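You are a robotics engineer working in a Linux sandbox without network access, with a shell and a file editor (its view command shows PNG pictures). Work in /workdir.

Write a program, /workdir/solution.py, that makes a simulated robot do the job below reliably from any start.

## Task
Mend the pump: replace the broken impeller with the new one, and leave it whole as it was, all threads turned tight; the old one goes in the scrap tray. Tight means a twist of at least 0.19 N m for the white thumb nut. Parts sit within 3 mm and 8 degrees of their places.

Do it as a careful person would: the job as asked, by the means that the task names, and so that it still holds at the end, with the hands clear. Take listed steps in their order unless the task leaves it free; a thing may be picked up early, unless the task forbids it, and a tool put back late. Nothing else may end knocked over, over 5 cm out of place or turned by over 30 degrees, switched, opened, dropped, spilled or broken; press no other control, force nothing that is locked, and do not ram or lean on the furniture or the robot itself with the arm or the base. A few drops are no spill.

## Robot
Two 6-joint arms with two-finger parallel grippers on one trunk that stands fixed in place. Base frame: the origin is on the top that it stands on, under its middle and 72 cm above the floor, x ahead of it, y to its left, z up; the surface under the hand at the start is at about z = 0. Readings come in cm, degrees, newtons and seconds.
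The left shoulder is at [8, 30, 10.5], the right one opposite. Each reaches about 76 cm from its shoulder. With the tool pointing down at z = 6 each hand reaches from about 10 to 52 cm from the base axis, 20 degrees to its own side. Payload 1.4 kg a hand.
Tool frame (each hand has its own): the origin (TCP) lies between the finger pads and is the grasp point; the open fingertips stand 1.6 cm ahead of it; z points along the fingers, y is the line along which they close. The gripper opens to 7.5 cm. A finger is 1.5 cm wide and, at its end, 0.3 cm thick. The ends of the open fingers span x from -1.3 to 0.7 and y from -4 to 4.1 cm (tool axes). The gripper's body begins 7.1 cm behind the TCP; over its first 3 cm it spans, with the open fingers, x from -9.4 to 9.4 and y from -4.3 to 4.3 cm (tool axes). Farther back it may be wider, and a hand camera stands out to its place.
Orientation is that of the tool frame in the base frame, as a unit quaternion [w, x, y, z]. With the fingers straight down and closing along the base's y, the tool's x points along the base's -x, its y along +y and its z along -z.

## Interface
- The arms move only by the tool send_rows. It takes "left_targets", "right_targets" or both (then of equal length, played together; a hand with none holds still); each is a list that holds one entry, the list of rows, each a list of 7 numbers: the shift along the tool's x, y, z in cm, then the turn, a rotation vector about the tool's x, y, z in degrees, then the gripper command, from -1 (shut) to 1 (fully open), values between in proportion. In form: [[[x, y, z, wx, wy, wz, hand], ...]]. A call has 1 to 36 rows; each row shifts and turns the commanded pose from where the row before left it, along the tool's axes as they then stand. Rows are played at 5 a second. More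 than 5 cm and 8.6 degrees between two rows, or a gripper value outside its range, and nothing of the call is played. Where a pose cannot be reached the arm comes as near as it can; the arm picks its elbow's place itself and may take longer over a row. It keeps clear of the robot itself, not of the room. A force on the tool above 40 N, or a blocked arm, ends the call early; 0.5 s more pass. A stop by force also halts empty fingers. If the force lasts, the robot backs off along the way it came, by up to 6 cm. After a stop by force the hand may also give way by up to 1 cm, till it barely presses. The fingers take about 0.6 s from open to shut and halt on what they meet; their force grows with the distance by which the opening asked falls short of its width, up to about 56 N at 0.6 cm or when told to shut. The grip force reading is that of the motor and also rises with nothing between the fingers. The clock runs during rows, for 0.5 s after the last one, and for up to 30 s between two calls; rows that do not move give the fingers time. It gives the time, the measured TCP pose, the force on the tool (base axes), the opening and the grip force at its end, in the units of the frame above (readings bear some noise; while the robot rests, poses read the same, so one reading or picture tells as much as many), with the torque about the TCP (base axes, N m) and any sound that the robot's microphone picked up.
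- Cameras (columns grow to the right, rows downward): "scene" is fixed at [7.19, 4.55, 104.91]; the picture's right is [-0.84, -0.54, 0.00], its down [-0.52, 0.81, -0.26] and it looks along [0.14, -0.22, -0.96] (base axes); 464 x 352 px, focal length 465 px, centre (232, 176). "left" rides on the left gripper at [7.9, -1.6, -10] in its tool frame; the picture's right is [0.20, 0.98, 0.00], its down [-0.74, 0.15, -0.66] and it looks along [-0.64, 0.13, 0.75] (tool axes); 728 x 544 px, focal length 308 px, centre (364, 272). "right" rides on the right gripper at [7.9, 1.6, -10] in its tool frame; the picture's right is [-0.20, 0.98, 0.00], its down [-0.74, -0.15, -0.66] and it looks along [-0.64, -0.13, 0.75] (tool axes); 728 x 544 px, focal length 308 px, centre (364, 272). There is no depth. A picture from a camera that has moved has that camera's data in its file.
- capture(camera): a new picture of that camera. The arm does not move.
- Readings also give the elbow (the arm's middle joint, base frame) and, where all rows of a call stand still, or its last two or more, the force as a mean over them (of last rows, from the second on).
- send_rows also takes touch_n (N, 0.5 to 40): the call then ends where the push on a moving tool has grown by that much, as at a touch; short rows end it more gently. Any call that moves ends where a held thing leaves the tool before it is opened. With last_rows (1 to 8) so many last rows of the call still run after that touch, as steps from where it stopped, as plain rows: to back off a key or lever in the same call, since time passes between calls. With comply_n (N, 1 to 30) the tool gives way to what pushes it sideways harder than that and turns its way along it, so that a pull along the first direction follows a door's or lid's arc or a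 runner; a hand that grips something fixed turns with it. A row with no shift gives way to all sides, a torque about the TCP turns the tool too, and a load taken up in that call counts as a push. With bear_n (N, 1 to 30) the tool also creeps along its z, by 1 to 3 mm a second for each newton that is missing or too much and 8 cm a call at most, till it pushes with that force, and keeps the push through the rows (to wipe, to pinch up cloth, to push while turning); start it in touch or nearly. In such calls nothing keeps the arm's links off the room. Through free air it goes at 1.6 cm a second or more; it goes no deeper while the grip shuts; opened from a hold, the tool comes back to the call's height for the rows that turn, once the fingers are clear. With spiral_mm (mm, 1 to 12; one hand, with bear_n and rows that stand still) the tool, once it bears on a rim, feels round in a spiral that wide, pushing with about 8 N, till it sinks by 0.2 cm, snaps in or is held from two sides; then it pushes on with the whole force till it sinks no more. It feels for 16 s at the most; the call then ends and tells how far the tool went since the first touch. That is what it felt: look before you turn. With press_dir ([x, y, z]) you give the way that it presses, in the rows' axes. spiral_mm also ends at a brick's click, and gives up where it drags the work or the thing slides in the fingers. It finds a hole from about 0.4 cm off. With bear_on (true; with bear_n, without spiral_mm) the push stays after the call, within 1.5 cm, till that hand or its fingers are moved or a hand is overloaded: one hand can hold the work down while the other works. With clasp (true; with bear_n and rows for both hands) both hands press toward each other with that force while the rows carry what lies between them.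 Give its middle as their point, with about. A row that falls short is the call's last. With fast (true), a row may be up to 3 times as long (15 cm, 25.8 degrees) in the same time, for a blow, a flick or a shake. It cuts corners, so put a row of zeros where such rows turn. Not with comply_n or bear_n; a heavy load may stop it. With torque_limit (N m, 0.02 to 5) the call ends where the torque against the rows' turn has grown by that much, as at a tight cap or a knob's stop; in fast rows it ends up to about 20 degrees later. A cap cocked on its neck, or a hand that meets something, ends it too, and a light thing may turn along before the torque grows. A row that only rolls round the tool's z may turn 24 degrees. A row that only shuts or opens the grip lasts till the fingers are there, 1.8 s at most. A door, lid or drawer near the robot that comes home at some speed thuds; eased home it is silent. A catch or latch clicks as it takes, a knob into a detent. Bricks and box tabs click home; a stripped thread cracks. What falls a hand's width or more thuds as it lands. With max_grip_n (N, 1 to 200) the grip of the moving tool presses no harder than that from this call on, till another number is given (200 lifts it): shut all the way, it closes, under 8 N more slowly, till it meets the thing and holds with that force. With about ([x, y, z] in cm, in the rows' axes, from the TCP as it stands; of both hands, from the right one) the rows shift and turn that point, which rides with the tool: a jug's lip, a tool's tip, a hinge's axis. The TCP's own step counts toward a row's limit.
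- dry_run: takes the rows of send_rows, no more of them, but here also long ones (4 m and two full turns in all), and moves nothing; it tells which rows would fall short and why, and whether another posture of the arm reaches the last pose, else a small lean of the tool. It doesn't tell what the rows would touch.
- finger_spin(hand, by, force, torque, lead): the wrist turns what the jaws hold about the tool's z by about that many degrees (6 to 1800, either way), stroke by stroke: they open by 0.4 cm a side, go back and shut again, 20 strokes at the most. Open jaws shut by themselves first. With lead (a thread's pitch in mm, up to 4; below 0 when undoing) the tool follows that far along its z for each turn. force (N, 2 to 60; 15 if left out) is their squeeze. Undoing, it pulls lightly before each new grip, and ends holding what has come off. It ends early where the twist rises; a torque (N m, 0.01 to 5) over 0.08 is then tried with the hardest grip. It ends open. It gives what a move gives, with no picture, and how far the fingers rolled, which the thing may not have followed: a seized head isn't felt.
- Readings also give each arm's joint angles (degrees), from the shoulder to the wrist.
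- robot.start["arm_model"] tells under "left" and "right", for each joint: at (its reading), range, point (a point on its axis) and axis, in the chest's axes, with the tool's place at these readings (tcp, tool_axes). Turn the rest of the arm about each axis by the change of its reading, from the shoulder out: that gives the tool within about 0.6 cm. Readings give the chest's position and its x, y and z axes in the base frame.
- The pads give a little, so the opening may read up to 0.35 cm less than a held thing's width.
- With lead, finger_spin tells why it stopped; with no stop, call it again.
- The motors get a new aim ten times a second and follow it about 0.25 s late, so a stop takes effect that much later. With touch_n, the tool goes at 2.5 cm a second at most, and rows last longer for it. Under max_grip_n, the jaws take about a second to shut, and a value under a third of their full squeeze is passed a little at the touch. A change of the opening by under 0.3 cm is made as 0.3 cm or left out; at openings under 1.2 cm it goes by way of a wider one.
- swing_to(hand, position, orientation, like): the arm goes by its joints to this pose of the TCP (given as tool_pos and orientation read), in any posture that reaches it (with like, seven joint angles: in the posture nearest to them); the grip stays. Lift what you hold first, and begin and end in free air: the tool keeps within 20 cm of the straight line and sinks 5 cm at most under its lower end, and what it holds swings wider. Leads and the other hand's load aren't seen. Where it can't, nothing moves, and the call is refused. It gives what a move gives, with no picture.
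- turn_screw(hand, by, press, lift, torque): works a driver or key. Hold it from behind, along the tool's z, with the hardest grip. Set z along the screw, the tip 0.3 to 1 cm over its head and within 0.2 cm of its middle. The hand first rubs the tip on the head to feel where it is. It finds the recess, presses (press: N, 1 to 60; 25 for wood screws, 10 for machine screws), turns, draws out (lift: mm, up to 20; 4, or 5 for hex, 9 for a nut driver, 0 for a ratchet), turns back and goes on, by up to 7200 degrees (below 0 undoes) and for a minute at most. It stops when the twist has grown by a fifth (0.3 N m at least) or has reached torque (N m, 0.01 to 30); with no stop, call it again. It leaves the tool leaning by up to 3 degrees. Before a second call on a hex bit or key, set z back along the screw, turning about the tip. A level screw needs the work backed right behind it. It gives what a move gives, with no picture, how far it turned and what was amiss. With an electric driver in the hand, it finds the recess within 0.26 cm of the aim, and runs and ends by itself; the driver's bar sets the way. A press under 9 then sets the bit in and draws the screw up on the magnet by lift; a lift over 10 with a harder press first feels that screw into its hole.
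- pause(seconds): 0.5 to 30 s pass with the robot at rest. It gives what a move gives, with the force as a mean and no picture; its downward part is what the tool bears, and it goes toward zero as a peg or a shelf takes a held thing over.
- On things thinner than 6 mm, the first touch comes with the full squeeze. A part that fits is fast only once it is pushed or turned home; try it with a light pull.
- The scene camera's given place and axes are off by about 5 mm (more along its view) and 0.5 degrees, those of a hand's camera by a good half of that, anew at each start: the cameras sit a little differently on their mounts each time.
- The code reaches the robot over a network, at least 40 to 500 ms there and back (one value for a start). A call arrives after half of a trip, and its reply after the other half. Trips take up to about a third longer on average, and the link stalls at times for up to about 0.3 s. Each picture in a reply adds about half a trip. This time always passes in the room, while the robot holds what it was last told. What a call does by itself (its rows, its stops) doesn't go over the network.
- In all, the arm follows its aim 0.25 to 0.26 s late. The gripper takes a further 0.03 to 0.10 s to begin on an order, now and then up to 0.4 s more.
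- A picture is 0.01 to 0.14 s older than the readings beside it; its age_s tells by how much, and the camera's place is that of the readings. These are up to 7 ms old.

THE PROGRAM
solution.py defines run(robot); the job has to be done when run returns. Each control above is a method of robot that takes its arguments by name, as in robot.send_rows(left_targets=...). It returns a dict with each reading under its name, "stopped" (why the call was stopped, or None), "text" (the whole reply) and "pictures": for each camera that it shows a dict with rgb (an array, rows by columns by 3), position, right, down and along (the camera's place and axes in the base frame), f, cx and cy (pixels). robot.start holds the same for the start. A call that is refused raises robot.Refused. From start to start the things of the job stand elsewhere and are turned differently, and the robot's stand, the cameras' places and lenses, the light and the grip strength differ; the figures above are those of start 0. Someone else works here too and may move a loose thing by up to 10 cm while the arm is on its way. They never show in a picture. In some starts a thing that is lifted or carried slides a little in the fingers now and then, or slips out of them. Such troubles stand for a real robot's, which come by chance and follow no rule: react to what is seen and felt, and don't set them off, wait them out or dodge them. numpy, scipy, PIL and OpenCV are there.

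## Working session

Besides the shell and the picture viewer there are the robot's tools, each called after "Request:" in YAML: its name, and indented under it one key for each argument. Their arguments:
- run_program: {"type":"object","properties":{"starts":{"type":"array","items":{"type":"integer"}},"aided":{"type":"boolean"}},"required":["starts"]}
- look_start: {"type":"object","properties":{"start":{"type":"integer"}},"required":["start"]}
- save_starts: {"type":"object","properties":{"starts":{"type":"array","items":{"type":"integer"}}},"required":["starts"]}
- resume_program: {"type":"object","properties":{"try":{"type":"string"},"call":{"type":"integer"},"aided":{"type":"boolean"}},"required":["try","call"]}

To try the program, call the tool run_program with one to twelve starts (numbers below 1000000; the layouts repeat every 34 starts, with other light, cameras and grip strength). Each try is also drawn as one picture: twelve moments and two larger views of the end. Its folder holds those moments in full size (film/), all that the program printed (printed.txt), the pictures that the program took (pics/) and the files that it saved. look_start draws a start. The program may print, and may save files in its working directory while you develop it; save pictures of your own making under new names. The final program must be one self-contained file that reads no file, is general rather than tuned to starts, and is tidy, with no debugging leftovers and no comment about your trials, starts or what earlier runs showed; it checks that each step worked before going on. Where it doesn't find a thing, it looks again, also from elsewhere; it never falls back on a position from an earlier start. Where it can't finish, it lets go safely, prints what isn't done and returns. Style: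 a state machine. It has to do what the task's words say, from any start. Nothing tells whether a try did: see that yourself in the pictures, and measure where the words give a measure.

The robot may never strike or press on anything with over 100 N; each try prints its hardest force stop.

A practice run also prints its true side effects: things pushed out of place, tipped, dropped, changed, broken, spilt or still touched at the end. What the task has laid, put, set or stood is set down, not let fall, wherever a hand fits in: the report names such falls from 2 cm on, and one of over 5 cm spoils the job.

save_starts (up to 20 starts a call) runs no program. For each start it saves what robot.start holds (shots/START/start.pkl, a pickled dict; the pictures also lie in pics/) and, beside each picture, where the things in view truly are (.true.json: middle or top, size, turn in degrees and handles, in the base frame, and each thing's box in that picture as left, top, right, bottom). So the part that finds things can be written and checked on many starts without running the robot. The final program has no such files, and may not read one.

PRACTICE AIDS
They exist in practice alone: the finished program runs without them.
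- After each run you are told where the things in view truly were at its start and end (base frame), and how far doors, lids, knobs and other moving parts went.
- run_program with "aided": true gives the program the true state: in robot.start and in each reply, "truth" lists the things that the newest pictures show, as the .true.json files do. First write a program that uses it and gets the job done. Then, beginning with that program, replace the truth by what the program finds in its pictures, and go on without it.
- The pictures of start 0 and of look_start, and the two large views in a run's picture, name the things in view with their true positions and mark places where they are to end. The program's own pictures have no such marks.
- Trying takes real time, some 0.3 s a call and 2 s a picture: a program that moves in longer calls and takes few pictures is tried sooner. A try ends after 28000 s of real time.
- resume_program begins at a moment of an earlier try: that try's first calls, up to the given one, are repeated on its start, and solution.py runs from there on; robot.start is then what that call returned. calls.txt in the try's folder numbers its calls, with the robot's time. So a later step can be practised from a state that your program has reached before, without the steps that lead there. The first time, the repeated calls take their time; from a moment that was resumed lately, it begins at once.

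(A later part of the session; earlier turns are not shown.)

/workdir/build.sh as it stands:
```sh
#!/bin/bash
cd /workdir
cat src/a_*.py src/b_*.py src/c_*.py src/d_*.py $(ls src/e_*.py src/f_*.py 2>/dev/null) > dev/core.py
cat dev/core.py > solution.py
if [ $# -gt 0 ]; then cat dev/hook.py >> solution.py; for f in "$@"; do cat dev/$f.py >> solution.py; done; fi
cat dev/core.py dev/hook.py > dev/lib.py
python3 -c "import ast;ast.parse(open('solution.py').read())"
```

```bash
cd /workdir; cat src/d_arm.py src/e_job.py
```

```text
# ---------------------------------------------------------------- an arm

class Trouble(Exception):
    """A step did not work."""


class Dropped(Trouble):
    """A part has slipped out of the fingers."""


class Arm:
    """One arm. Its methods take true poses; pictures of level things correct its readings."""

    JOINTS = (0, 1, 3, 4, 5, 6)

    def __init__(self, robot, side):
        self.robot, self.side = robot, side
        self.mirror = 1 if side == "right" else -1
        model = robot.start["arm_model"][side]
        chest = np.array(robot.start["chest position"], float)
        self.home = np.array(model["at"], float)[list(self.JOINTS)]
        self.limits = np.array(model["range"], float)[list(self.JOINTS)]
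        self.axes = np.array(model["axis"], float)[list(self.JOINTS)]
        self.pivots = np.array(model["point"], float)[list(self.JOINTS)] + chest
        turn = Rotation.from_matrix(np.array(model["tool_axes"], float).T).as_rotvec()
        self.home_tool = pose(chest + model["tcp"], np.degrees(turn))
        self.base = self.pivots[0, :2]
        self.errors = np.zeros(12)  # each joint's offset, and its sag under the hand's weight
        self.sightings = []
        self.note(robot.start)
        self.command = self.read.copy()
        self.hand = 1.0
        self.given_mount = inv(self.read) @ camera_pose(robot.start["pictures"][side])
        self.mount = self.given_mount.copy()

    # ---- readings and kinematics

    def note(self, reply):
        self.reply = reply
        w, x, y, z = reply[self.side + "_orientation"]
        self.read = pose(reply[self.side + "_tool_pos"], np.degrees(Rotation.from_quat([x, y, z, w]).as_rotvec()))
        self.joints = np.array(reply[self.side + "_joint angles"], float)[list(self.JOINTS)]
        self.gap = reply[self.side + "_finger_gap"]
        self.force = np.array(reply[self.side + "_force"], float)
        self.torque = np.array(reply[self.side + "_wrist_torque"], float)
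        return reply

    def chain(self, joints):
        """The tool's pose, and the joints' axes and pivots, at these joint angles."""
        T, axes, pivots = np.eye(4), [], []
        for axis, pivot, angle in zip(self.axes, self.pivots, joints - self.home):
            axes.append(T[:3, :3] @ axis)
            pivots.append(apply(T, pivot))
            T = T @ pose(pivot, axis * angle) @ pose(-pivot)
        return T @ self.home_tool, np.array(axes), np.array(pivots)

    def sensitivity(self, joints, point):
        """How a point on the tool shifts and turns for each unit of self.errors."""
        tool, axes, pivots = self.chain(joints)
        motion = np.vstack([np.radians(np.cross(axes, point - pivots)).T, axes.T])
        load = (np.cross(apply(tool, (-3, 0, -11)) - pivots, (0, 0, -1)) * axes).sum(1) / 30
        return np.hstack([motion, motion * load])

    def correction(self, joints):
        """What takes a read pose to the true one at these joint angles."""
        tcp = self.chain(joints)[0][:3, 3]
        error = self.sensitivity(joints, tcp) @ self.errors
        return pose(tcp + error[:3], error[3:]) @ pose(-tcp)

    @property
    def tool(self):
        return self.correction(self.joints) @ self.read

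    def solve(self, target):
        """The joint angles, elbow up, whose reading is the target; None if out of reach."""
        wrist = apply(target, (-4.3, 0, -13))[:2] - self.base
        swing = bearing(wrist) * self.axes[0, 2]
        roll = wrap(bearing(wrist) - bearing(-target[:2, 0]))
        joints = np.array([swing, 2.0 * (norm(wrist) - 27), 90 - 1.5 * (norm(wrist) - 30), 75, 90, roll])
        for _ in range(25):
            tool, axes, pivots = self.chain(joints)
            error = np.concatenate([target[:3, 3] - tool[:3, 3], turn_of(target @ inv(tool))])
            if norm(error) < 0.01:
                return joints
            motion = np.vstack([np.radians(np.cross(axes, tool[:3, 3] - pivots)).T, axes.T])
            step = np.linalg.solve(motion.T @ motion + 1e-4 * np.eye(6), motion.T @ error)
            joints = joints + step * min(1.0, 20 / np.abs(step).max())
        return None

    def as_read(self, target):
        """The reading at which the tool truly is at the target, and its joint angles."""
        joints = self.solve(target)
        if joints is None:
            return inv(self.correction(self.joints)) @ target, None
        goal = inv(self.correction(joints)) @ target
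        return goal, self.solve(goal)

    def margin(self, target):
        """Degrees to the nearest joint stop at the target; below zero if it is out of reach."""
        joints = self.as_read(target)[1]
        if joints is None:
            return -90.0
        return float(np.minimum(joints - self.limits[:, 0], self.limits[:, 1] - joints).min())

    def learn(self, view, seen, name, expected):
        """Fit the joints' errors to all sightings of things that stand level on the table."""
        self.sightings.append((view.joints, inv(view.correction) @ seen, name, expected))
        names = sorted({s[2] for s in self.sightings})
        size = 12 + 3 * len(names)
        rows = [np.eye(size)[:12] / np.array([1.5] * 6 + [0.2, 1.0, 1.5, 1.5, 0.7, 0.3])[:, None]]
        values = [np.zeros(12)]
        first = {}
        for joints, place, name, expected in self.sightings:
            first.setdefault(name, expected)
            top = (0, 0, 8)
            slope = np.zeros((6, size))
            slope[:, :12] = self.sensitivity(joints, apply(place, top))
            column = 12 + 3 * names.index(name)
            slope[[0, 1, 5], [column, column + 1, column + 2]] = -1
            error = np.concatenate([apply(first[name], top) - apply(place, top), turn_of(first[name] @ inv(place))])
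            noise = np.array([0.12, 0.12, 0.08, 0.25, 0.25, 0.5])
            rows.append(slope / noise[:, None])
            values.append(error / noise)
        rows.append(np.eye(size)[12:] / np.tile([1.5, 1.5, 4.0], len(names))[:, None])
        values.append(np.zeros(size - 12))
        before = self.correction(view.joints)
        self.errors = np.linalg.lstsq(np.vstack(rows), np.concatenate(values), rcond=None)[0][:12]
        return self.correction(view.joints) @ inv(before) @ seen

    # ---- pictures

    def look(self):
        picture = self.robot.capture(camera=self.side)["pictures"][self.side]
        correction = self.correction(self.joints)
        tool = correction @ camera_pose(picture) @ inv(self.given_mount)
        view = View(picture, tool @ self.mount, tool, self.gap)
        view.joints, view.correction = self.joints, correction
        return view

    def find_fingers(self):
        """Measure how the camera sits on the hand, from the outline of the open fingers."""
        picture = self.robot.capture(camera=self.side)["pictures"][self.side]
        given = inv(self.read) @ camera_pose(picture)
        view = View(picture, given)
        steps = [(*(given[:3, 2] * d), 0, 0, 0) for d in np.arange(-0.9, 1, 0.3)]
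        shape = finger_outline(self.mirror)
        fit = view.find(shape, np.eye(4), (0.5, 0.5, 0.5, 0.01, 0.01, 0.01), 19, steps)
        if fit.score > 0.6:
            self.given_mount, self.mount = given, shifted(given, -fit.place[:3, 3])
        return fit

    # ---- motion

    def rows(self, steps, shift, turn):
        """Rows from the present command on. A step is a pose, an opening (float) or a wait (int)."""
        rows, here, hand = [], self.command, self.hand
        for step in steps:
            if isinstance(step, int):
                rows += [[0.0] * 6 + [hand]] * step
            elif isinstance(step, float):
                hand = round(float(np.clip(step / 3.75 - 1, -1, 1)), 2)
                rows.append([0.0] * 6 + [hand])
            else:
                start, whole = here, offset(here, self.as_read(step)[0])
                count = int(np.ceil(max(norm(whole[:3]) / shift, norm(whole[3:]) / turn, 1e-6)))
                for k in range(1, count + 1):
                    row = np.round(offset(here, start @ pose(whole[:3] * k / count, whole[3:] * k / count)), 2)
                    rows.append([*map(float, row), hand])
                    here = here @ pose(row[:3], row[3:])
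        return rows

    def go(self, *steps, shift=3.0, turn=8.0, **options):
        """Play the steps, with straight lines between poses; gives why it stopped, or None."""
        rows = self.rows(steps, shift, turn)
        if turn > 8.5:
            options["fast"] = True
        for first in range(0, len(rows), 36):
            part = rows[first:first + 36]
            reply = self.note(self.robot.send_rows(**{self.side + "_targets": [part]}, **options))
            for row in part:
                self.command = self.command @ pose(row[:3], row[3:6])
            self.hand = part[-1][6]
            stop = reply["stopped"] or next((key for key in reply if "out of reach" in key), None)
            if stop or {"bear_n", "comply_n"} & set(options):
                self.command = self.read.copy()
            if stop:
                return stop
        return None

    @property
    def aim(self):
        """The true pose that the present command stands for."""
        return self.correction(self.joints) @ self.command

    def settle(self, target, within=0.06, lean=0.7, tries=6):
        """Correct the command until the tool rests at the target; gives the distance left."""
        for _ in range(tries):
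            error = offset(self.tool, target)
            away = target[:3, 3] - self.tool[:3, 3]
            if norm(away[:2]) < within and abs(away[2]) < 2 * within and norm(error[3:]) < lean:
                break
            if self.go(nudged(self.aim, error * np.repeat([0.7, 0.5], 3)), 3):
                break
        return norm((target - self.tool)[:2, 3])


# ---------------------------------------------------------------- the bench

def hand_points():
    """Points on the outside of the hand, its camera and its wrist, in the tool's axes."""
    body = [(x, y, -7.1) for x in np.linspace(-9.4, 3, 5) for y in (-4.5, 0, 4.5)]
    camera = [(x, y, z) for x, z in ((6, -8), (9.5, -8.4), (11, -10.5), (8, -13)) for y in (-3.7, 0, 3.7)]
    wrist = [(-9, y, -14) for y in (-4, 0, 4)]
    return np.array(body + camera + wrist, float)


class Part:
    """A loose part: its looks, how it is gripped, and where it is."""

    def __init__(self, name, outline, seat, width, hold, radius, height):
        self.name, self.outline, self.seat = name, outline, seat
        self.width, self.hold, self.radius, self.height = width, hold, radius, height
        self.place = None  # its pose where it lies on the bench
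        self.held = None   # its pose in the tool's axes while it is carried
        self.fitted = True


class Bench:
    """What stands on the table, and the room that it leaves for a hand."""

    HAND = hand_points()

    def __init__(self):
        self.pump = self.scrap = self.spares = self.leaflet = None
        self.nuts = [Part(f"nut{k}", nut_outline(), upright(*stud, NUT_SEAT), 2.4, 0.3, 1.3, 1.5)
                     for k, stud in enumerate(STUDS)]
        self.cover = Part("cover", cover_outline(), upright(0, 0, COVER_SEAT), 3.4, 1.3, 6.4, 4.2)
        self.cap = Part("cap", cap_outline(), upright(0, 0, CAP_SEAT), 1.7, 0.3, 0.9, 1.5)
        self.old = Part("old impeller", impeller_outline(), upright(0, 0, IMPELLER_SEAT), 1.7, 1.8, 2.9, 3.0)
        self.new = Part("new impeller", impeller_outline(), upright(0, 0, IMPELLER_SEAT), 1.7, 1.8, 2.9, 3.0)
        self.new.fitted = False
        self.parts = [*self.nuts, self.cover, self.cap, self.old, self.new]

    def pump_outline(self):
        return pump_outline(self.cover.fitted, [k for k, nut in enumerate(self.nuts) if nut.fitted])

    def headroom(self, tool):
        """How far the hand's body stays from the pump, the leaflet, the mast and the arms' feet."""
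        points = apply(tool, self.HAND)
        flat, height = points[:, :2], points[:, 2]
        pump = self.pump[:2, 3]
        towers = [((0, 0), 2.2, 100), ((0, 0), 5, 8), ((6, -30), 5, 14), ((6, 30), 5, 14),
                  (pump, 2.0, 12.1), (pump, 6.8, 10), (pump, 8.8, 7.5)]
        gaps = [np.maximum(np.linalg.norm(flat - foot, axis=1) - radius, height - top) for foot, radius, top in towers]
        gaps.append(0.59 * height - 0.8 * apply(inv(self.leaflet), points)[:, 0])
        return float(np.min(gaps))

    def elbow_room(self, spot, ignore=None):
        """How far a spot on the table lies from everything that stands there."""
        point = (*spot, 0)
        gaps = [norm(spot) - 6, -apply(inv(self.leaflet), point)[0], outside_box(self.pump, point, 8.4, 7.5)]
        gaps += [outside_box(tray, point, 7, 7) for tray in (self.scrap, self.spares)]
        gaps += [outside_box(upright(6, y, 0), point, 6, 11) for y in (-30, 30)]
        gaps += [norm(spot - part.place[:2, 3]) - part.radius for part in self.parts
                 if part.place is not None and part is not ignore]
        return min(gaps)

    def passing_height(self, spot):
        """The height at which fingertips pass over a spot."""
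        return float(np.interp(norm(spot - self.pump[:2, 3]), (13, 19), (13.0, 7.5)))


def outside_box(place, point, half_x, half_y):
    x, y, _ = np.abs(apply(inv(place), point)) - (half_x, half_y, 0)
    return norm(np.maximum((x, y), 0)) + min(max(x, y), 0)


def levelled(place, height):
    """The upright pose with the same turn and the same point at this height."""
    x, y, z = apply(place, (0, 0, height))
    return upright(x, y, z - height, yaw_of(place))


# ---------------------------------------------------------------- handling

class Worker:
    """An arm at the bench: it finds, picks up, carries and sets down the parts."""

    def __init__(self, arm, bench):
        self.arm, self.bench = arm, bench
        self.load = None

    # ---- getting about

    @property
    def grip(self):
        """The upright frame between the fingertips."""
        return self.arm.tool @ inv(LEANING)

    def outward(self, spot):
        return bearing(np.asarray(spot)[:2] - self.arm.base)

    def can_reach(self, spot, heights, yaw):
        tools = [gripping(*spot[:2], z, yaw) for z in heights]
        return all(self.bench.headroom(tool) > 1.0 and self.arm.margin(tool) > 4 for tool in tools)

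    def best_yaw(self, spot, heights, choices=(0, 20, -20, 40, -40, 60, -60, 80, -80, 100, -100)):
        for roll in choices:
            if self.can_reach(spot, heights, self.outward(spot) + roll):
                return self.outward(spot) + roll
        return None

    def move(self, *steps, **options):
        stop = self.arm.go(*steps, **options)
        if self.load and self.arm.gap < self.load.width - 0.6:
            raise Dropped(self.load)
        return stop

    def travel(self, target, rest=4):
        """Go up, round the arm's foot and down again to a tool pose."""
        hang = self.load.hold if self.load else 0.0
        ends = []
        for grip in (self.grip, target @ inv(LEANING)):
            out = self.outward(grip[:3, 3])
            ends.append(np.array([norm(grip[:2, 3] - self.arm.base), out, wrap(yaw_of(grip) - out), grip[2, 3]]))
        change = ends[1] - ends[0]
        count = int(np.ceil(max(np.hypot(change[0], np.radians(change[1]) * ends[0][0]) / 2.5,
                                abs(change[1] + change[2]) / 12, 1)))
        path = []
        for t in np.linspace(0, 1, count + 1):
            radius, out, roll, z = ends[0] + t * change
            spot = self.arm.base + polar(radius, out)
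            path.append(gripping(*spot, max(z, self.bench.passing_height(spot) + hang), out + roll))
        stop = self.move(path[0], 1, *path[1:], 1, target, rest, shift=3.0, turn=14)
        if stop:
            raise Trouble(f"the {self.arm.side} arm was stopped on its way: {stop}")

    def arc(self, centre, start, end, rate):
        """Tool poses round an upright line, from one (height, yaw) to another."""
        count = int(np.ceil(abs(end[1] - start[1]) / rate))
        return [gripping(*centre[:2], *step) for step in np.linspace(start, end, count + 1)[1:]]

    # ---- looking

    def see_pump(self):
        view = self.arm.look()
        bench = self.bench
        fit = view.find(bench.pump_outline(), bench.pump, (0.6, 0.6, 0.3, 0.8, 0.8, 2), 14)
        log("pump", view, fit, bench.pump_outline())
        if fit.score > 0.55:
            bench.pump = levelled(fit.place, 9)
        return view, fit

    def see_load(self, view):
        part = self.load
        fit = view.find(part.outline, view.tool @ part.held, (0.2, 0.2, 0.05, 2, 2, 2), 10)
        log("load", view, fit, part.outline)
        if fit.score > 0.5:
            part.held = inv(view.tool) @ fit.place
        return fit

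    # ---- setting down

    def free_spot(self, part):
        bench, best = self.bench, None
        spots = [np.array([x, y], float) for x in np.arange(12, 47, 1.5) for y in np.arange(-46, 47, 1.5)]
        spots = [s for s in spots if 21 < norm(s - self.arm.base) < 44 and norm(s - bench.pump[:2, 3]) > 14]
        merit = [min(bench.elbow_room(s, part) - max(part.radius, 2.5), 3.0) - 0.05 * norm(s - bench.pump[:2, 3])
                 - 0.03 * abs(norm(s - self.arm.base) - 31) for s in spots]
        for k in np.argsort(merit)[::-1]:
            yaw = self.best_yaw(spots[k], (0.2, bench.passing_height(spots[k]) + part.hold), (0, 25, -25, 50, -50))
            if yaw is not None and bench.elbow_room(spots[k], part) > part.radius + 1:
                return spots[k], yaw
        raise Trouble(f"no room to lay down the {part.name}")

    def set_down(self, spot, yaw, floor=0.0):
        part, arm = self.load, self.arm
        self.travel(gripping(*spot, floor + part.hold + 1.2, yaw), 3)
        self.see_load(arm.look())
        log("above", arm)
        self.move(gripping(*spot, floor + part.hold - 0.8, yaw), 2, shift=0.15, touch_n=6)
        log("touch", arm)
        part.place, self.load = levelled(arm.tool @ part.held, 0), None
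        arm.go(part.width + 1.6, 1)
        arm.go(shifted(arm.aim, (0, 0, part.height - part.hold + 1.5)), 4)
        view = arm.look()
        fit = view.find(part.outline, part.place, (0.5, 0.5, 0.1, 1, 1, 3), 14)
        log("laid", view, fit, part.outline)

    # ---- threads

    def swing(self, centre):
        """The widest range of yaws through which the hand can turn a nut at this place."""
        middle = self.best_yaw(centre, (8.7, 13.3))
        if middle is None:
            raise Trouble("a nut is out of reach")
        ends = []
        for way in (-1, 1):
            yaw = middle
            while abs(yaw + 10 * way - self.outward(centre)) < 101 and self.can_reach(centre, (8.7, 10.6), yaw + 10 * way):
                yaw += 10 * way
            ends.append(yaw)
        return ends[0], middle, ends[1]

    def unscrew(self, nut):
        arm, bench = self.arm, self.bench
        centre = (bench.pump @ nut.seat)[:3, 3]
        low, middle, high = self.swing(centre)
        arm.go(4.0)
        self.travel(gripping(*centre[:2], 11.5, middle))
        self.see_pump()
        centre = (bench.pump @ nut.seat)[:3, 3]
        self.move(*self.arc(centre, (11.5, middle), (11.5, low), 20), 1, turn=24)
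        turned, yaw, lead = 0.0, low, (high - low) / 3600
        while turned < 9 * 360:
            centre = (bench.pump @ nut.seat)[:3, 3]
            z = centre[2] + nut.hold + turned / 3600
            if yaw == low:
                approach = [gripping(*centre[:2], z + 1, low), 1, gripping(*centre[:2], z, low), 2]
            else:
                approach = [gripping(*centre[:2], z, high), 3.9, *self.arc(centre, (z, high), (z, low), 22), 2]
            self.move(*approach, 0.0, *self.arc(centre, (z, low), (z + lead, high), 14), 1, turn=24)
            yaw, turned, z = high, turned + high - low, z + lead
            log("stroke", arm)
            if turned > 4.3 * 360 and self.comes_off(centre, z, high):
                break
            if round(turned / (high - low)) % 3 == 0:
                self.see_pump()
        else:
            raise Trouble(f"{nut.name} does not come off")
        nut.fitted, self.load = False, nut
        nut.held = inv(LEANING) @ upright(0, 0, -nut.hold)
        self.move(gripping(*centre[:2], z + 1.3, high), *self.arc(centre, (z + 1.3, high), (13.3, middle), 14), 1, turn=24)

    def comes_off(self, centre, z, yaw):
        """Pull lightly on the gripped nut; whether it follows."""
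        before = self.grip[2, 3]
        for lift, least in ((0.45, 0.2), (0.9, 0.55)):
            self.move(gripping(*centre[:2], z + lift, yaw), 2, shift=0.25)
            log("pull", self.arm)
            if self.grip[2, 3] - before < least:
                return False
        return True
```

```bash
cd /workdir; cat dev/hook.py dev/xc.py dev/x4.py dev/x6.py dev/x7.py dev/t8.py dev/pfit.py dev/res.py dev/ortho.py dev/mont.py; ls runs/014_start3 | head -80
```

```text
import pickle as _pk
np.set_printoptions(suppress=True,precision=2,linewidth=220)
def f6(T): return '(%.2f %.2f %.2f | %.1f %.1f %.1f)'%(*T[:3,3],*(np.degrees([np.arctan2(-T[1,2],abs(T[2,2])),np.arctan2(T[0,2],abs(T[2,2]))])),yaw_of(T if T[2,2]>0 else T@FLIP))
_STD=('clock','left_','right_','chest','text','truth','pictures','stopped',"right joints","left joints")
def st(a,tag=''):
    r=a.reply; ex={k:v for k,v in r.items() if not k.startswith(_STD)}
    print(f"{tag} t={r['clock']} #{_N[0]} tool={f6(a.tool)} F={a.force} Tq={a.torque} gap={a.gap} gf={r[a.side+'_finger_force']} J={a.joints[[3,5]]} stop={r['stopped']} {ex or ''}")
_N=[0]; _LOG=[]
class Spy:
    def __init__(s,r): s._r=r; s.start=r.start; s.Refused=r.Refused; s.truth=r.start.get('truth')
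    def __getattr__(s,n):
        f=getattr(s._r,n)
        def g(**k):
            _N[0]+=1; o=f(**k)
            if o.get('truth'): s.truth=o['truth']
            return o
        return g
def tr(robot,*names):
    print('   truth:','; '.join(f"{t['name']} {t['centre']} y{t['yaw']} t{t.get('tilt')}" for t in robot.truth if 'centre' in t and any(n in t['name'] for n in names)))
def draw(v,items,sc=2):
    im=cv2.resize(v.rgb,None,fx=sc,fy=sc,interpolation=cv2.INTER_CUBIC)
    for o,T in items:
        i,_,u,n=v.trace(o,T)
        for p in u: cv2.circle(im,(int(round((p[0]+.5)*sc-.5)),int(round((p[1]+.5)*sc-.5))),1,(255,0,255),-1)
    return im
def keep(v,tag,**k):
    _pk.dump(dict(picture=dict(rgb=v.rgb,f=v.f,cx=v.centre[0]+.5,cy=v.centre[1]+.5),camera=v.camera,tool=v.tool,gap=v.gap,**k),open(f'v{_N[0]:03d}_{tag}.pkl','wb'))
    cv2.imwrite(f'v{_N[0]:03d}_{tag}.png',v.rgb[...,::-1])
def loadv(f):
    d=_pk.load(open(f,'rb')); return View(d['picture'],d['camera'],d['tool'],d['gap']),d
def save(n,im): cv2.imwrite(n,im[...,::-1])
_SPY=[None]
def _spy(): return _SPY[0]
Spy.__reduce_ex__=lambda s,p:(_spy,())
def tshort(names=None,near=None):
    T=_SPY[0].truth or []
    return ' '.join(f"{t['name'].split()[-1] if 'impeller' not in t['name'] else t['name'][:3]}{t['centre']}y{t['yaw']:.0f}t{t.get('tilt')}".replace(', ',',') for t in T if 'centre' in t and 'leaflet' not in t['name'] and (near is None or norm(np.array(t['centre'][:2])-near[:2])<3.0))
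KEEP=[True]
def log(tag,x=None,fit=None,shape=None):
    if isinstance(x,View):
        print(f"  #{_N[0]} see {tag} {fit.score:.2f} n={fit.count} {f6(fit.place)} | {tshort(near=fit.place[:3,3])}" if fit else f"  #{_N[0]} pic {tag}")
        if KEEP[0]: keep(x,tag.replace(' ','_'),P=fit.place if fit else None)
    elif isinstance(x,Arm):
        r=x.reply; G=x.tool@inv(LEANING); C=x.aim@inv(LEANING)
        ex={k:v for k,v in r.items() if not k.startswith(_STD)}
        print(f"  #{_N[0]} t={r['clock']} {tag} {f6(G)} lag={C[:3,3]-G[:3,3]} F={x.force} Tz={x.torque[2]} gap={x.gap} {(r['stopped'] or '')[:70]} {ex or ''} | {tshort(near=G[:3,3])}")
    else: print(f"  #{_N[0]} {tag}",'' if x is None else x)
def checkpoint(obj,tag):
    import sys,types
    m=sys.modules['sol']=types.ModuleType('sol')
    for n,o in list(globals().items()):
        if isinstance(o,(type,types.FunctionType)) and o.__module__ in('<run_path>','sol'): o.__module__='sol'; setattr(m,n,o)
    _pk.dump((obj,_N[0]),open(f'state_{_N[0]:03d}_{tag}.pk','wb')); print(f'== state {tag} at call {_N[0]}')
def restore(robot,blob):
    import base64,zlib,io
    class U(_pk.Unpickler):
        def find_class(s,m,n): return globals()[n] if m=='sol' else super().find_class(m,n)
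    obj,_N[0]=U(io.BytesIO(zlib.decompress(base64.b64decode(blob)))).load(); return obj
FREE=(2,2,2,5,5,5)
def setup(robot):
    g=lambda n:[t for t in robot.start['truth'] if t['name']==n and 'centre' in t][0]
    pl=lambda t:upright(*t['centre'][:2],0,t['yaw'])
    b=Bench(); b.pump=P0=pl(g('drain pump body')); c=P0[:2,3]
    b.scrap=pl(g('scrap tray')); b.spares=pl(g('blue spares tray')); b.leaflet=pl(g('pump leaflet'))@upright(0,0,0,90)@upright(-9.65,0,0)
    a=Arm(robot,'right' if c[1]<1 else 'left'); w=Worker(a,b)
    y0=bearing(c-a.base)
    a.go(pointing_down(*a.read[:2,3],14,0),pointing_down(*(a.base+polar(27,y0/3)),15.5,y0/3),4)
    f=a.find_fingers(); print('fingers',round(f.score,2),f.place[:3,3])
    P=P0
    for i,dy in enumerate((-70,0,70)):
        w.travel(gripping(*c,13.3,y0+dy),6); v=a.look()
        f=v.find(pump_outline(),P,FREE,90 if i==0 else 30,spread_over((-.8,0,.8),(-4,0,4),(-4,0,4)) if i==0 else spread_over(),tries=8)
        log('first',v,f)
        if f.score>.6: P=a.learn(v,f.place,'pump',P0)
    b.pump=levelled(P,9)
    return w
def run(robot):
    robot=Spy(robot); a,P,y0=setup(robot)
    var=int(abs(P[0,3]*0+[t for t in robot.start['truth'] if t['name']=='drain pump body'][0]['yaw']))
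    k=max(range(3),key=lambda k:abs(wrap(yaw_of(P)+bearing(STUDS[k])-y0)))
    mid=bearing(apply(P,(*STUDS[k],0))[:2]-a.base)-yaw_of(P)
    lo,hi=mid-100,mid+100
    def at(z,ang): return P@gripping(*STUDS[k],z,ang)
    def arc(z0,z1,a0,a1,rate):
        n=int(np.ceil(abs(a1-a0)/rate)); return [at(z0+(z1-z0)*i/n,a0+(a1-a0)*i/n) for i in range(1,n+1)]
    def rel(tag):
        T=inv(P@upright(*STUDS[k],0,mid))@a.tool@inv(LEANING); C=inv(P@upright(*STUDS[k],0,mid))@a.aim@inv(LEANING)
        c=apply(P,(*STUDS[k],0))
        tt=[(t['centre'],t['yaw'],t['tilt']) for t in robot.truth if 'centre' in t and ('body' in t['name'] or ('nut' in t['name'] and norm(np.array(t['centre'][:2])-c[:2])<3))]
        print(f"   {tag} #{_N[0]} t={a.reply['clock']} {f6(T)} cz={C[2,3]:.2f} F={a.force} Tz={a.torque[2]} gap={a.gap} gf={a.reply[a.side+'_finger_force']} {a.reply['stopped'] or ''} {a.reply.get('sound','')} {tt}".replace(', ',','))
        return T
    z=8.8; rate={101:14,35:20}.get(var,10)
    a.go(3.8,at(13,mid),at(11,mid),4)
    P,v=see(a,P,pump_outline(),'hover')
    a.go(*arc(11,11,mid,lo,20),2,turn=24); a.go(at(z,lo),4,shift=1); rel('ready')
    P,v=see(a,P,pump_outline(),'ready')
    dz=(hi-lo)/3600
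    for i in range(16):
        a.go(at(z,lo),1,0.0,*arc(z,z+dz,lo,hi,rate),1,turn=24); z+=dz; T1=rel('turned')
        if i>=8:
            a.go(at(z+.4,hi),3,shift=.2); T2=rel('pull')
            if T2[2,3]-T1[2,3]>.25:
                a.go(at(z+.8,hi),3,shift=.2); T2=rel('pull2')
                if T2[2,3]-T1[2,3]>.55: break
        a.go(at(z,hi),3.8,*arc(z,z,hi,lo,22),2,turn=24); rel('back')
        if i%4==3: P,v=see(a,P,pump_outline(),'ready')
    a.go(at(z+2,hi),4); rel('up')
    P,v=see(a,P,pump_outline(nuts=[j for j in range(3) if j!=k]),'off')
    a.go(*arc(z+2,z+2,hi,mid,20),4,turn=24)
    P,v=see(a,P,pump_outline(nuts=[j for j in range(3) if j!=k]),'off')
    a.go(*arc(z+2,z+2,mid,hi,20),2,turn=24)
    a.go(at(z+.4,hi),4); a.settle(at(z+.4,hi)); rel('over')
    P,v=see(a,P,pump_outline(nuts=[j for j in range(3) if j!=k]),'over')
    a.settle(at(z+.4,hi)); rel('over')
    a.go(at(z-.15,hi),3,shift=.1); rel('down')
    for i in range(16):
        a.go(at(z-.1,hi),1,0.0,*arc(z-.1,z-.1-dz,hi,lo,rate if i<8 else 8),1,turn=24 if i<8 else 8.4,**({'torque_limit':.25} if i>=8 else {})); z-=dz; T1=rel('turned')
        if a.reply['stopped']:
            a.go(4); rel('held')
            break
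        if i<2:
            a.go(at(z+.3,lo),3,shift=.2); T2=rel('pull')
        z=max(z,8.85)
        a.go(at(z,lo),3.8,*arc(z,z,lo,hi,22),2,turn=24); rel('back')
    a.go(3.8,3); rel('open')
    a.go(shifted(a.aim,(0,0,3)),4); see(a,P,pump_outline(),'end')
def run(robot):
    robot=_SPY[0]=Spy(robot); w=setup(robot); b=w.bench; a=w.arm
    b.cover.place=upright(*w.free_spot(b.cover)[0],0)
    for nut in b.nuts:
        checkpoint(w,nut.name)
        w.unscrew(nut); w.set_down(*w.free_spot(nut))
    checkpoint(w,'cover')
    c=b.cover; xy=b.pump[:2,3]; yaw=w.best_yaw(xy,(9,13.5))
    a.go(5.5); w.travel(gripping(*xy,13,yaw)); w.see_pump(); xy=b.pump[:2,3]; z=b.pump[2,3]+COVER_SEAT+c.hold
    a.go(gripping(*xy,z,yaw),3,shift=1); w.see_pump(); a.settle(gripping(*b.pump[:2,3],z,yaw),.1); a.go(0.0,2); log('shut',a)
    v,f=w.see_pump(); c.held=inv(v.tool)@f.place@c.seat; w.load=c; c.fitted=False
    for dz in (.5,1.5,3.8):
        w.move(gripping(*b.pump[:2,3],z+dz,yaw),3,shift=.5); log('lift',a); w.see_load(a.look())
    w.set_down(*w.free_spot(c))
    for d in (-60,0,60):
        w.travel(gripping(*c.place[:2,3],6,w.outward(c.place[:3,3])+d)); log('cover',a.look())
    checkpoint(w,'cap')
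    for d in (-80,-40,0,40,80):
        w.travel(gripping(*xy,11.5,w.outward(xy)+d)); w.see_pump()
    xy=xy+polar(5,w.outward(xy))
    w.travel(gripping(*xy,13,w.outward(xy))); w.see_pump()
    checkpoint(w,'cap2')
def run(robot):
    robot=_SPY[0]=Spy(robot); w=restore(robot,BLOB); b=w.bench; a=w.arm
    xy=b.pump[:2,3]; yaw=w.best_yaw(xy,(9,13.5)); c=b.cap
    a.go(3.6); w.travel(gripping(*xy,11.8,yaw)); w.see_pump(); xy=b.pump[:2,3]; z=b.pump[2,3]+CAP_SEAT+c.hold
    a.go(gripping(*xy,z,yaw),3,shift=1); a.settle(gripping(*xy,z,yaw),.1); log('ready',a); log('ready',a.look()); a.go(0.0,2); log('shut',a)
    c.held=inv(LEANING)@upright(0,0,-c.hold); w.load=c; c.fitted=False
    for dz in np.arange(.2,2.1,.2):
        w.move(gripping(*xy,z+dz,yaw),2,shift=.2); log('lift',a)
        if w.grip[2,3]>z+1.2: break
    log('cap',a.look())
    w.set_down(*w.free_spot(c))
    checkpoint(w,'old')
    for d in (-70,70,0):
        w.travel(gripping(*xy,11,w.outward(xy)+d)); w.see_pump()
    c=b.old; xy=b.pump[:2,3]; z=b.pump[2,3]+8.05
    a.go(gripping(*xy,z,yaw),3,shift=1); a.settle(gripping(*xy,z,yaw),.1); log('ready',a); log('ready',a.look()); a.go(0.0,2); log('shut',a)
    c.hold=1.55; c.held=inv(LEANING)@upright(0,0,-c.hold); w.load=c; c.fitted=False
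    for dz in (.3,.6,1,2,3,4.5):
        w.move(gripping(*xy,z+dz,yaw),2,shift=.3); log('lift',a)
    log('old',a.look())
    s=b.scrap[:2,3]+polar(2,w.outward(b.scrap[:3,3])); w.set_down(s,w.best_yaw(s,(2,9)),.4)
    for d in (-70,70,0):
        w.travel(gripping(*xy,11,w.outward(xy)+d)); w.see_pump()
    checkpoint(w,'new')
    l=Worker(Arm(robot,'left'),b); l.arm.go(pointing_down(*(l.arm.base+polar(27,0)),15.5,0),4); print(l.arm.find_fingers().score)
    s=b.spares[:2,3]
    for d in (-50,0,50):
        l.travel(gripping(*(s+polar(2,l.outward(s)+d)),5,l.outward(s)+d)); log('new',l.arm.look())
from pfit import *
def body(px,py,pz,ri,ro,zt,a0,a1,a2,r1,r2,R,rs,zs):
    s=Outline(8.).box('plate',-px,px,-py,py,pz,.45).ring('wall',(0,0,zt),ri,60)
    for ang in (90,210,330):
        q=Outline().ring('outer',(0,0,zt),ro,14,(19,101))
        for m in (-1,1): q.line('lugside',(4,m*a0,zt),(r1,m*a1,zt),7).line('lugch',(r1,m*a1,zt),(r2,m*a2,zt),2)
        q.line('lugend',(r2,-a2,zt),(r2,a2,zt),4).pillar('stud',R,0,rs,8.05,9.0,5).ring('studtop',(R,0,zs),.18,6).solid(5.3,0,.95,6.6,7.85)
        s.join(q,upright(0,0,0,ang))
    return s.solid(0,0,3.95,5,7.85).solid(4.5,0,3.2,0,5).solid(0,0,.85,7.9,11)
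it=L([f'runs/013_start3/v{n}_pump.pkl' for n in range(128,139,2)]+[f'runs/013_start8/v{n}_pump.pkl' for n in range(301,312,2)]+[f'runs/013_start5/v{n}_pump.pkl' for n in range(135,146,2)]+['runs/014_start3/v*_pump.pkl'])
pfit(body,dict(px=8.4,py=6.67,pz=.75,ri=3.42,ro=4.0,zt=7.9,a0=1.15,a1=.9,a2=.5,r1=5.75,r2=6.25,R=5.4,rs=.29,zs=9.3),it,sigma=(.3,.3,.05,.5,.5,1),show='/tmp/a.png')
def cover(rd,zd,hw,re,R,rh,rs,ro,ri,zt,zl):
    s=Outline(2.).ring('spout',(0,0,zt),ro,36).ring('bore',(0,0,zt),ri,36).pillar('neck',0,0,rs,.7,3.1,8).solid(0,0,1.7,3.1,4.1)
    for ang in (90,210,330):
        q=Outline().ring('disc',(0,0,zd),rd,20,(15,105))
        for m in (-1,1): q.line('lugside',(4.1,m*hw,zl),(re,m*hw,zl),8)
        q.line('lugend',(re,-hw,zl),(re,hw,zl),6).ring('hole',(R,0,zl),rh,10)
        s.join(q,upright(0,0,0,ang))
    return s
it=[x for r,a,b in ((3,110,120),(8,283,293),(5,117,127)) for f in sorted(glob.glob(f'runs/013_start{r}/v*_l*.pkl')) if a<=int(f.split('/v')[1][:3])<=b for x in L([f])]
for r,ns in ((3,(122,124,126)),(8,(295,297,299)),(5,(129,131,133))):
    T=loadv(f'runs/013_start{r}/v{ns[0]-2}_laid.pkl')[1]['P']
    for n in ns:
        v=loadv(f'runs/013_start{r}/v{n}_cover.pkl')[0]; it.append((v,v.find(cover_outline(),T,(1,1,1,2,2,2),25).place))
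pfit(cover,dict(rd=4.09,zd=.58,hw=.9,re=6.38,R=5.42,rh=.36,rs=1.62,ro=1.72,ri=1.38,zt=4.2,zl=.58),it,sigma=(.3,.3,.3,2,2,2),show='/tmp/b.png')
save('/tmp/m.png',np.vstack([cv2.imread(f)[...,::-1] for f in ('/tmp/a.png','/tmp/b.png')]))
import sys,glob; sys.path.insert(0,'/workdir/dev')
from lib import *
def pfit(build,p0,items,sigma=(.3,.3,.3,1,1,1),prior=.1,its=4,show=None):
    """items: (view,place). joint fit of params and poses"""
    keys=list(p0); p=np.array([p0[k] for k in keys],float); Ps=[T for v,T in items]
    for it in range(its):
        o=build(**dict(zip(keys,p))); H=np.eye(len(p))/prior**2; g=-(p-np.array(list(p0.values())))/prior**2; sc=[]; hits={}
        oo=[build(**dict(zip(keys,p+1e-3*np.eye(len(p))[k]))) for k in range(len(p))]
        for j,(v,T0) in enumerate(items):
            f=v.refine(o,Ps[j],T0,np.array(sigma),(3,2,1.5) if it==0 else (2,1.5)); T=Ps[j]=f.place; sc.append(f.score)
            for n,h in zip(f.names,f.hits): hits.setdefault(n,[]).append(h)
            eye=apply(inv(T),v.eye); pts=o.seen_from(eye); seen=v.shows(apply(T,pts))&~behind_cylinders(pts,eye,o.solids)
            _,pts,px,nn=v.trace(o,T); away,w=v.nearest_edges(px,nn,2.5 if it<2 else 1.5); w=w/(1+(away/.8)**2)**2
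            Jp=np.stack([((v.project(apply(T,q.seen_from(eye)[seen]))-px)*nn).sum(1)/1e-3 for q in oo],1)
            Jt=np.stack([((v.project(apply(nudged(T,1e-3*d,o.middle),pts))-px)*nn).sum(1)/1e-3 for d in np.eye(6)],1)
            A=Jt.T@(Jt*w[:,None])+np.diag(1/np.square(sigma)); B=Jt.T@(Jp*w[:,None])
            H+=Jp.T@(Jp*w[:,None])-B.T@np.linalg.solve(A,B); g+=Jp.T@(w*away)
        p=p+np.linalg.solve(H,g)
    sd=np.sqrt(np.diag(np.linalg.inv(H)))
    print(' '.join(f'{k}={a:.3f}({s:.3f})' for k,a,s in zip(keys,p,sd))); print(' scores',np.round(sc,2),{n:round(float(np.mean(h)),2) for n,h in hits.items()})
    o=build(**dict(zip(keys,p)))
    if show:
        ims=[]
        for (v,_),T in list(zip(items,Ps))[::max(1,len(items)//3)][:3]:
            im=np.pad(draw(v,[(o,T)],2),((400,400),(400,400),(0,0))); c=(v.project(apply(T,o.middle))*2+400).astype(int); ims.append(im[c[1]-300:c[1]+300,c[0]-300:c[0]+300])
        save(show,np.hstack(ims))
    return Ps
def L(pat): return [(lambda v,d:(v,d['P']))(*loadv(f)) for g in pat for f in sorted(glob.glob(g))]
import sys,base64,zlib
open('/workdir/dev/blob.py','w').write("BLOB=%r\n"%base64.b64encode(zlib.compress(open(sys.argv[1],'rb').read())))
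import sys; sys.path.insert(0,'/workdir/dev')
from lib import *
def ortho(v,P,z,R=7.5,S=48):
    g=(np.arange(int(2*R*S))+.5)/S-R; X,Y=np.meshgrid(g,-g)
    px=v.project(apply(P,np.stack([X,Y,0*X+z],-1).reshape(-1,3))).reshape(*X.shape,2).astype(np.float32)
    im=cv2.remap(v.rgb,px,None,cv2.INTER_CUBIC); im=(255*(im/255.)**.7).astype(np.uint8)
    for k in range(-int(R),int(R)+1):
        for j in range(-int(R),int(R)+1): cv2.circle(im,(int((k+R)*S),int((R-j)*S)),1 if k or j else 3,(0,255,0),-1)
    return im
if __name__=='__main__':
    a=[]
    for f in ('v128_pump','v132_pump','v136_pump'):
        v,d=loadv(f'runs/013_start3/{f}.pkl'); a.append(ortho(v,d['P'],7.9,S=40))
    b=[]
    for f in ('v120_laid','v110_load'):
        v,d=loadv(f'runs/013_start3/{f}.pkl'); b.append(ortho(v,d['P'],.58,S=40))
    v,d=loadv(f'runs/013_start3/v132_pump.pkl'); b.append(ortho(v,d['P'],6.8,R=3.75,S=80))
    save('/tmp/m.png',np.vstack([np.hstack(a),np.hstack(b)]))
import sys
from PIL import Image, ImageDraw
# usage: mont.py out cols scale  file[:l,t,r,b][:rot] ...
out,cols,sc=sys.argv[1],int(sys.argv[2]),float(sys.argv[3])
ims=[]
for a in sys.argv[4:]:
    p=a.split(':'); im=Image.open(p[0]).convert('RGB')
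    if len(p)>1 and p[1]: im=im.crop(tuple(map(int,p[1].split(','))))
    if len(p)>2: im=im.rotate(int(p[2]))
    im=im.resize((int(im.width*sc),int(im.height*sc)),Image.LANCZOS)
    ImageDraw.Draw(im).text((3,3),p[0].split('/')[-1][:14],fill=(255,0,255))
    ims.append(im)
w=max(i.width for i in ims);h=max(i.height for i in ims)
W=Image.new('RGB',(w*cols,h*((len(ims)+cols-1)//cols)))
for j,im in enumerate(ims): W.paste(im,((j%cols)*w,(j//cols)*h))
W.save(out)
calls.txt
film
film.png
pics
printed.txt
solution.py
state_159_old.pk
state_187_new.pk
v141_pump.pkl
v141_pump.png
v144_ready.pkl
v144_ready.png
v153_cap.pkl
v153_cap.png
v155_load.pkl
v155_load.png
v159_laid.pkl
v159_laid.png
v161_pump.pkl
v161_pump.png
v163_pump.pkl
v163_pump.png
v165_pump.pkl
v165_pump.png
v167_ready.pkl
v167_ready.png
v175_old.pkl
v175_old.png
v177_load.pkl
v177_load.png
v181_laid.pkl
v181_laid.png
v183_pump.pkl
v183_pump.png
v185_pump.pkl
v185_pump.png
v187_pump.pkl
v187_pump.png
```

```bash
cd /workdir; ./build.sh; python3 dev/t8.py
```

```text
px=8.359(0.028) py=6.629(0.022) pz=0.878(0.065) ri=3.420(0.100) ro=4.056(0.014) zt=7.838(0.043) a0=1.173(0.010) a1=0.888(0.013) a2=0.457(0.051) r1=5.768(0.050) r2=6.285(0.024) R=5.412(0.020) rs=0.288(0.007) zs=9.300(0.100)
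 scores [0.35 0.44 0.26 0.5  0.26 0.56 0.5  0.41 0.5  0.24 0.46 0.51 0.29 0.5  0.25 0.48 0.22 0.58 0.29 0.36 0.36 0.24 0.37 0.35 0.27] {'plate': 0.43, 'outer': 0.19, 'lugside': 0.52, 'lugch': 0.13, 'stud': 0.37, 'lugend': 0.18}
rd=4.155(0.018) zd=0.640(0.051) hw=0.911(0.007) re=6.411(0.031) R=5.488(0.027) rh=0.347(0.011) rs=1.631(0.010) ro=1.776(0.011) ri=1.380(0.100) zt=4.272(0.046) zl=0.609(0.052)
 scores [0.18 0.19 0.18 0.19 0.27 0.28 0.28 0.2  0.21 0.38 0.21 0.19 0.18 0.24 0.33 0.3  0.28 0.26 0.39 0.23 0.33 0.39 0.3  0.36] {'spout': 0.58, 'neck': 0.62, 'disc': 0.24, 'lugside': 0.23, 'lugend': 0.11, 'hole': 0.12}
```

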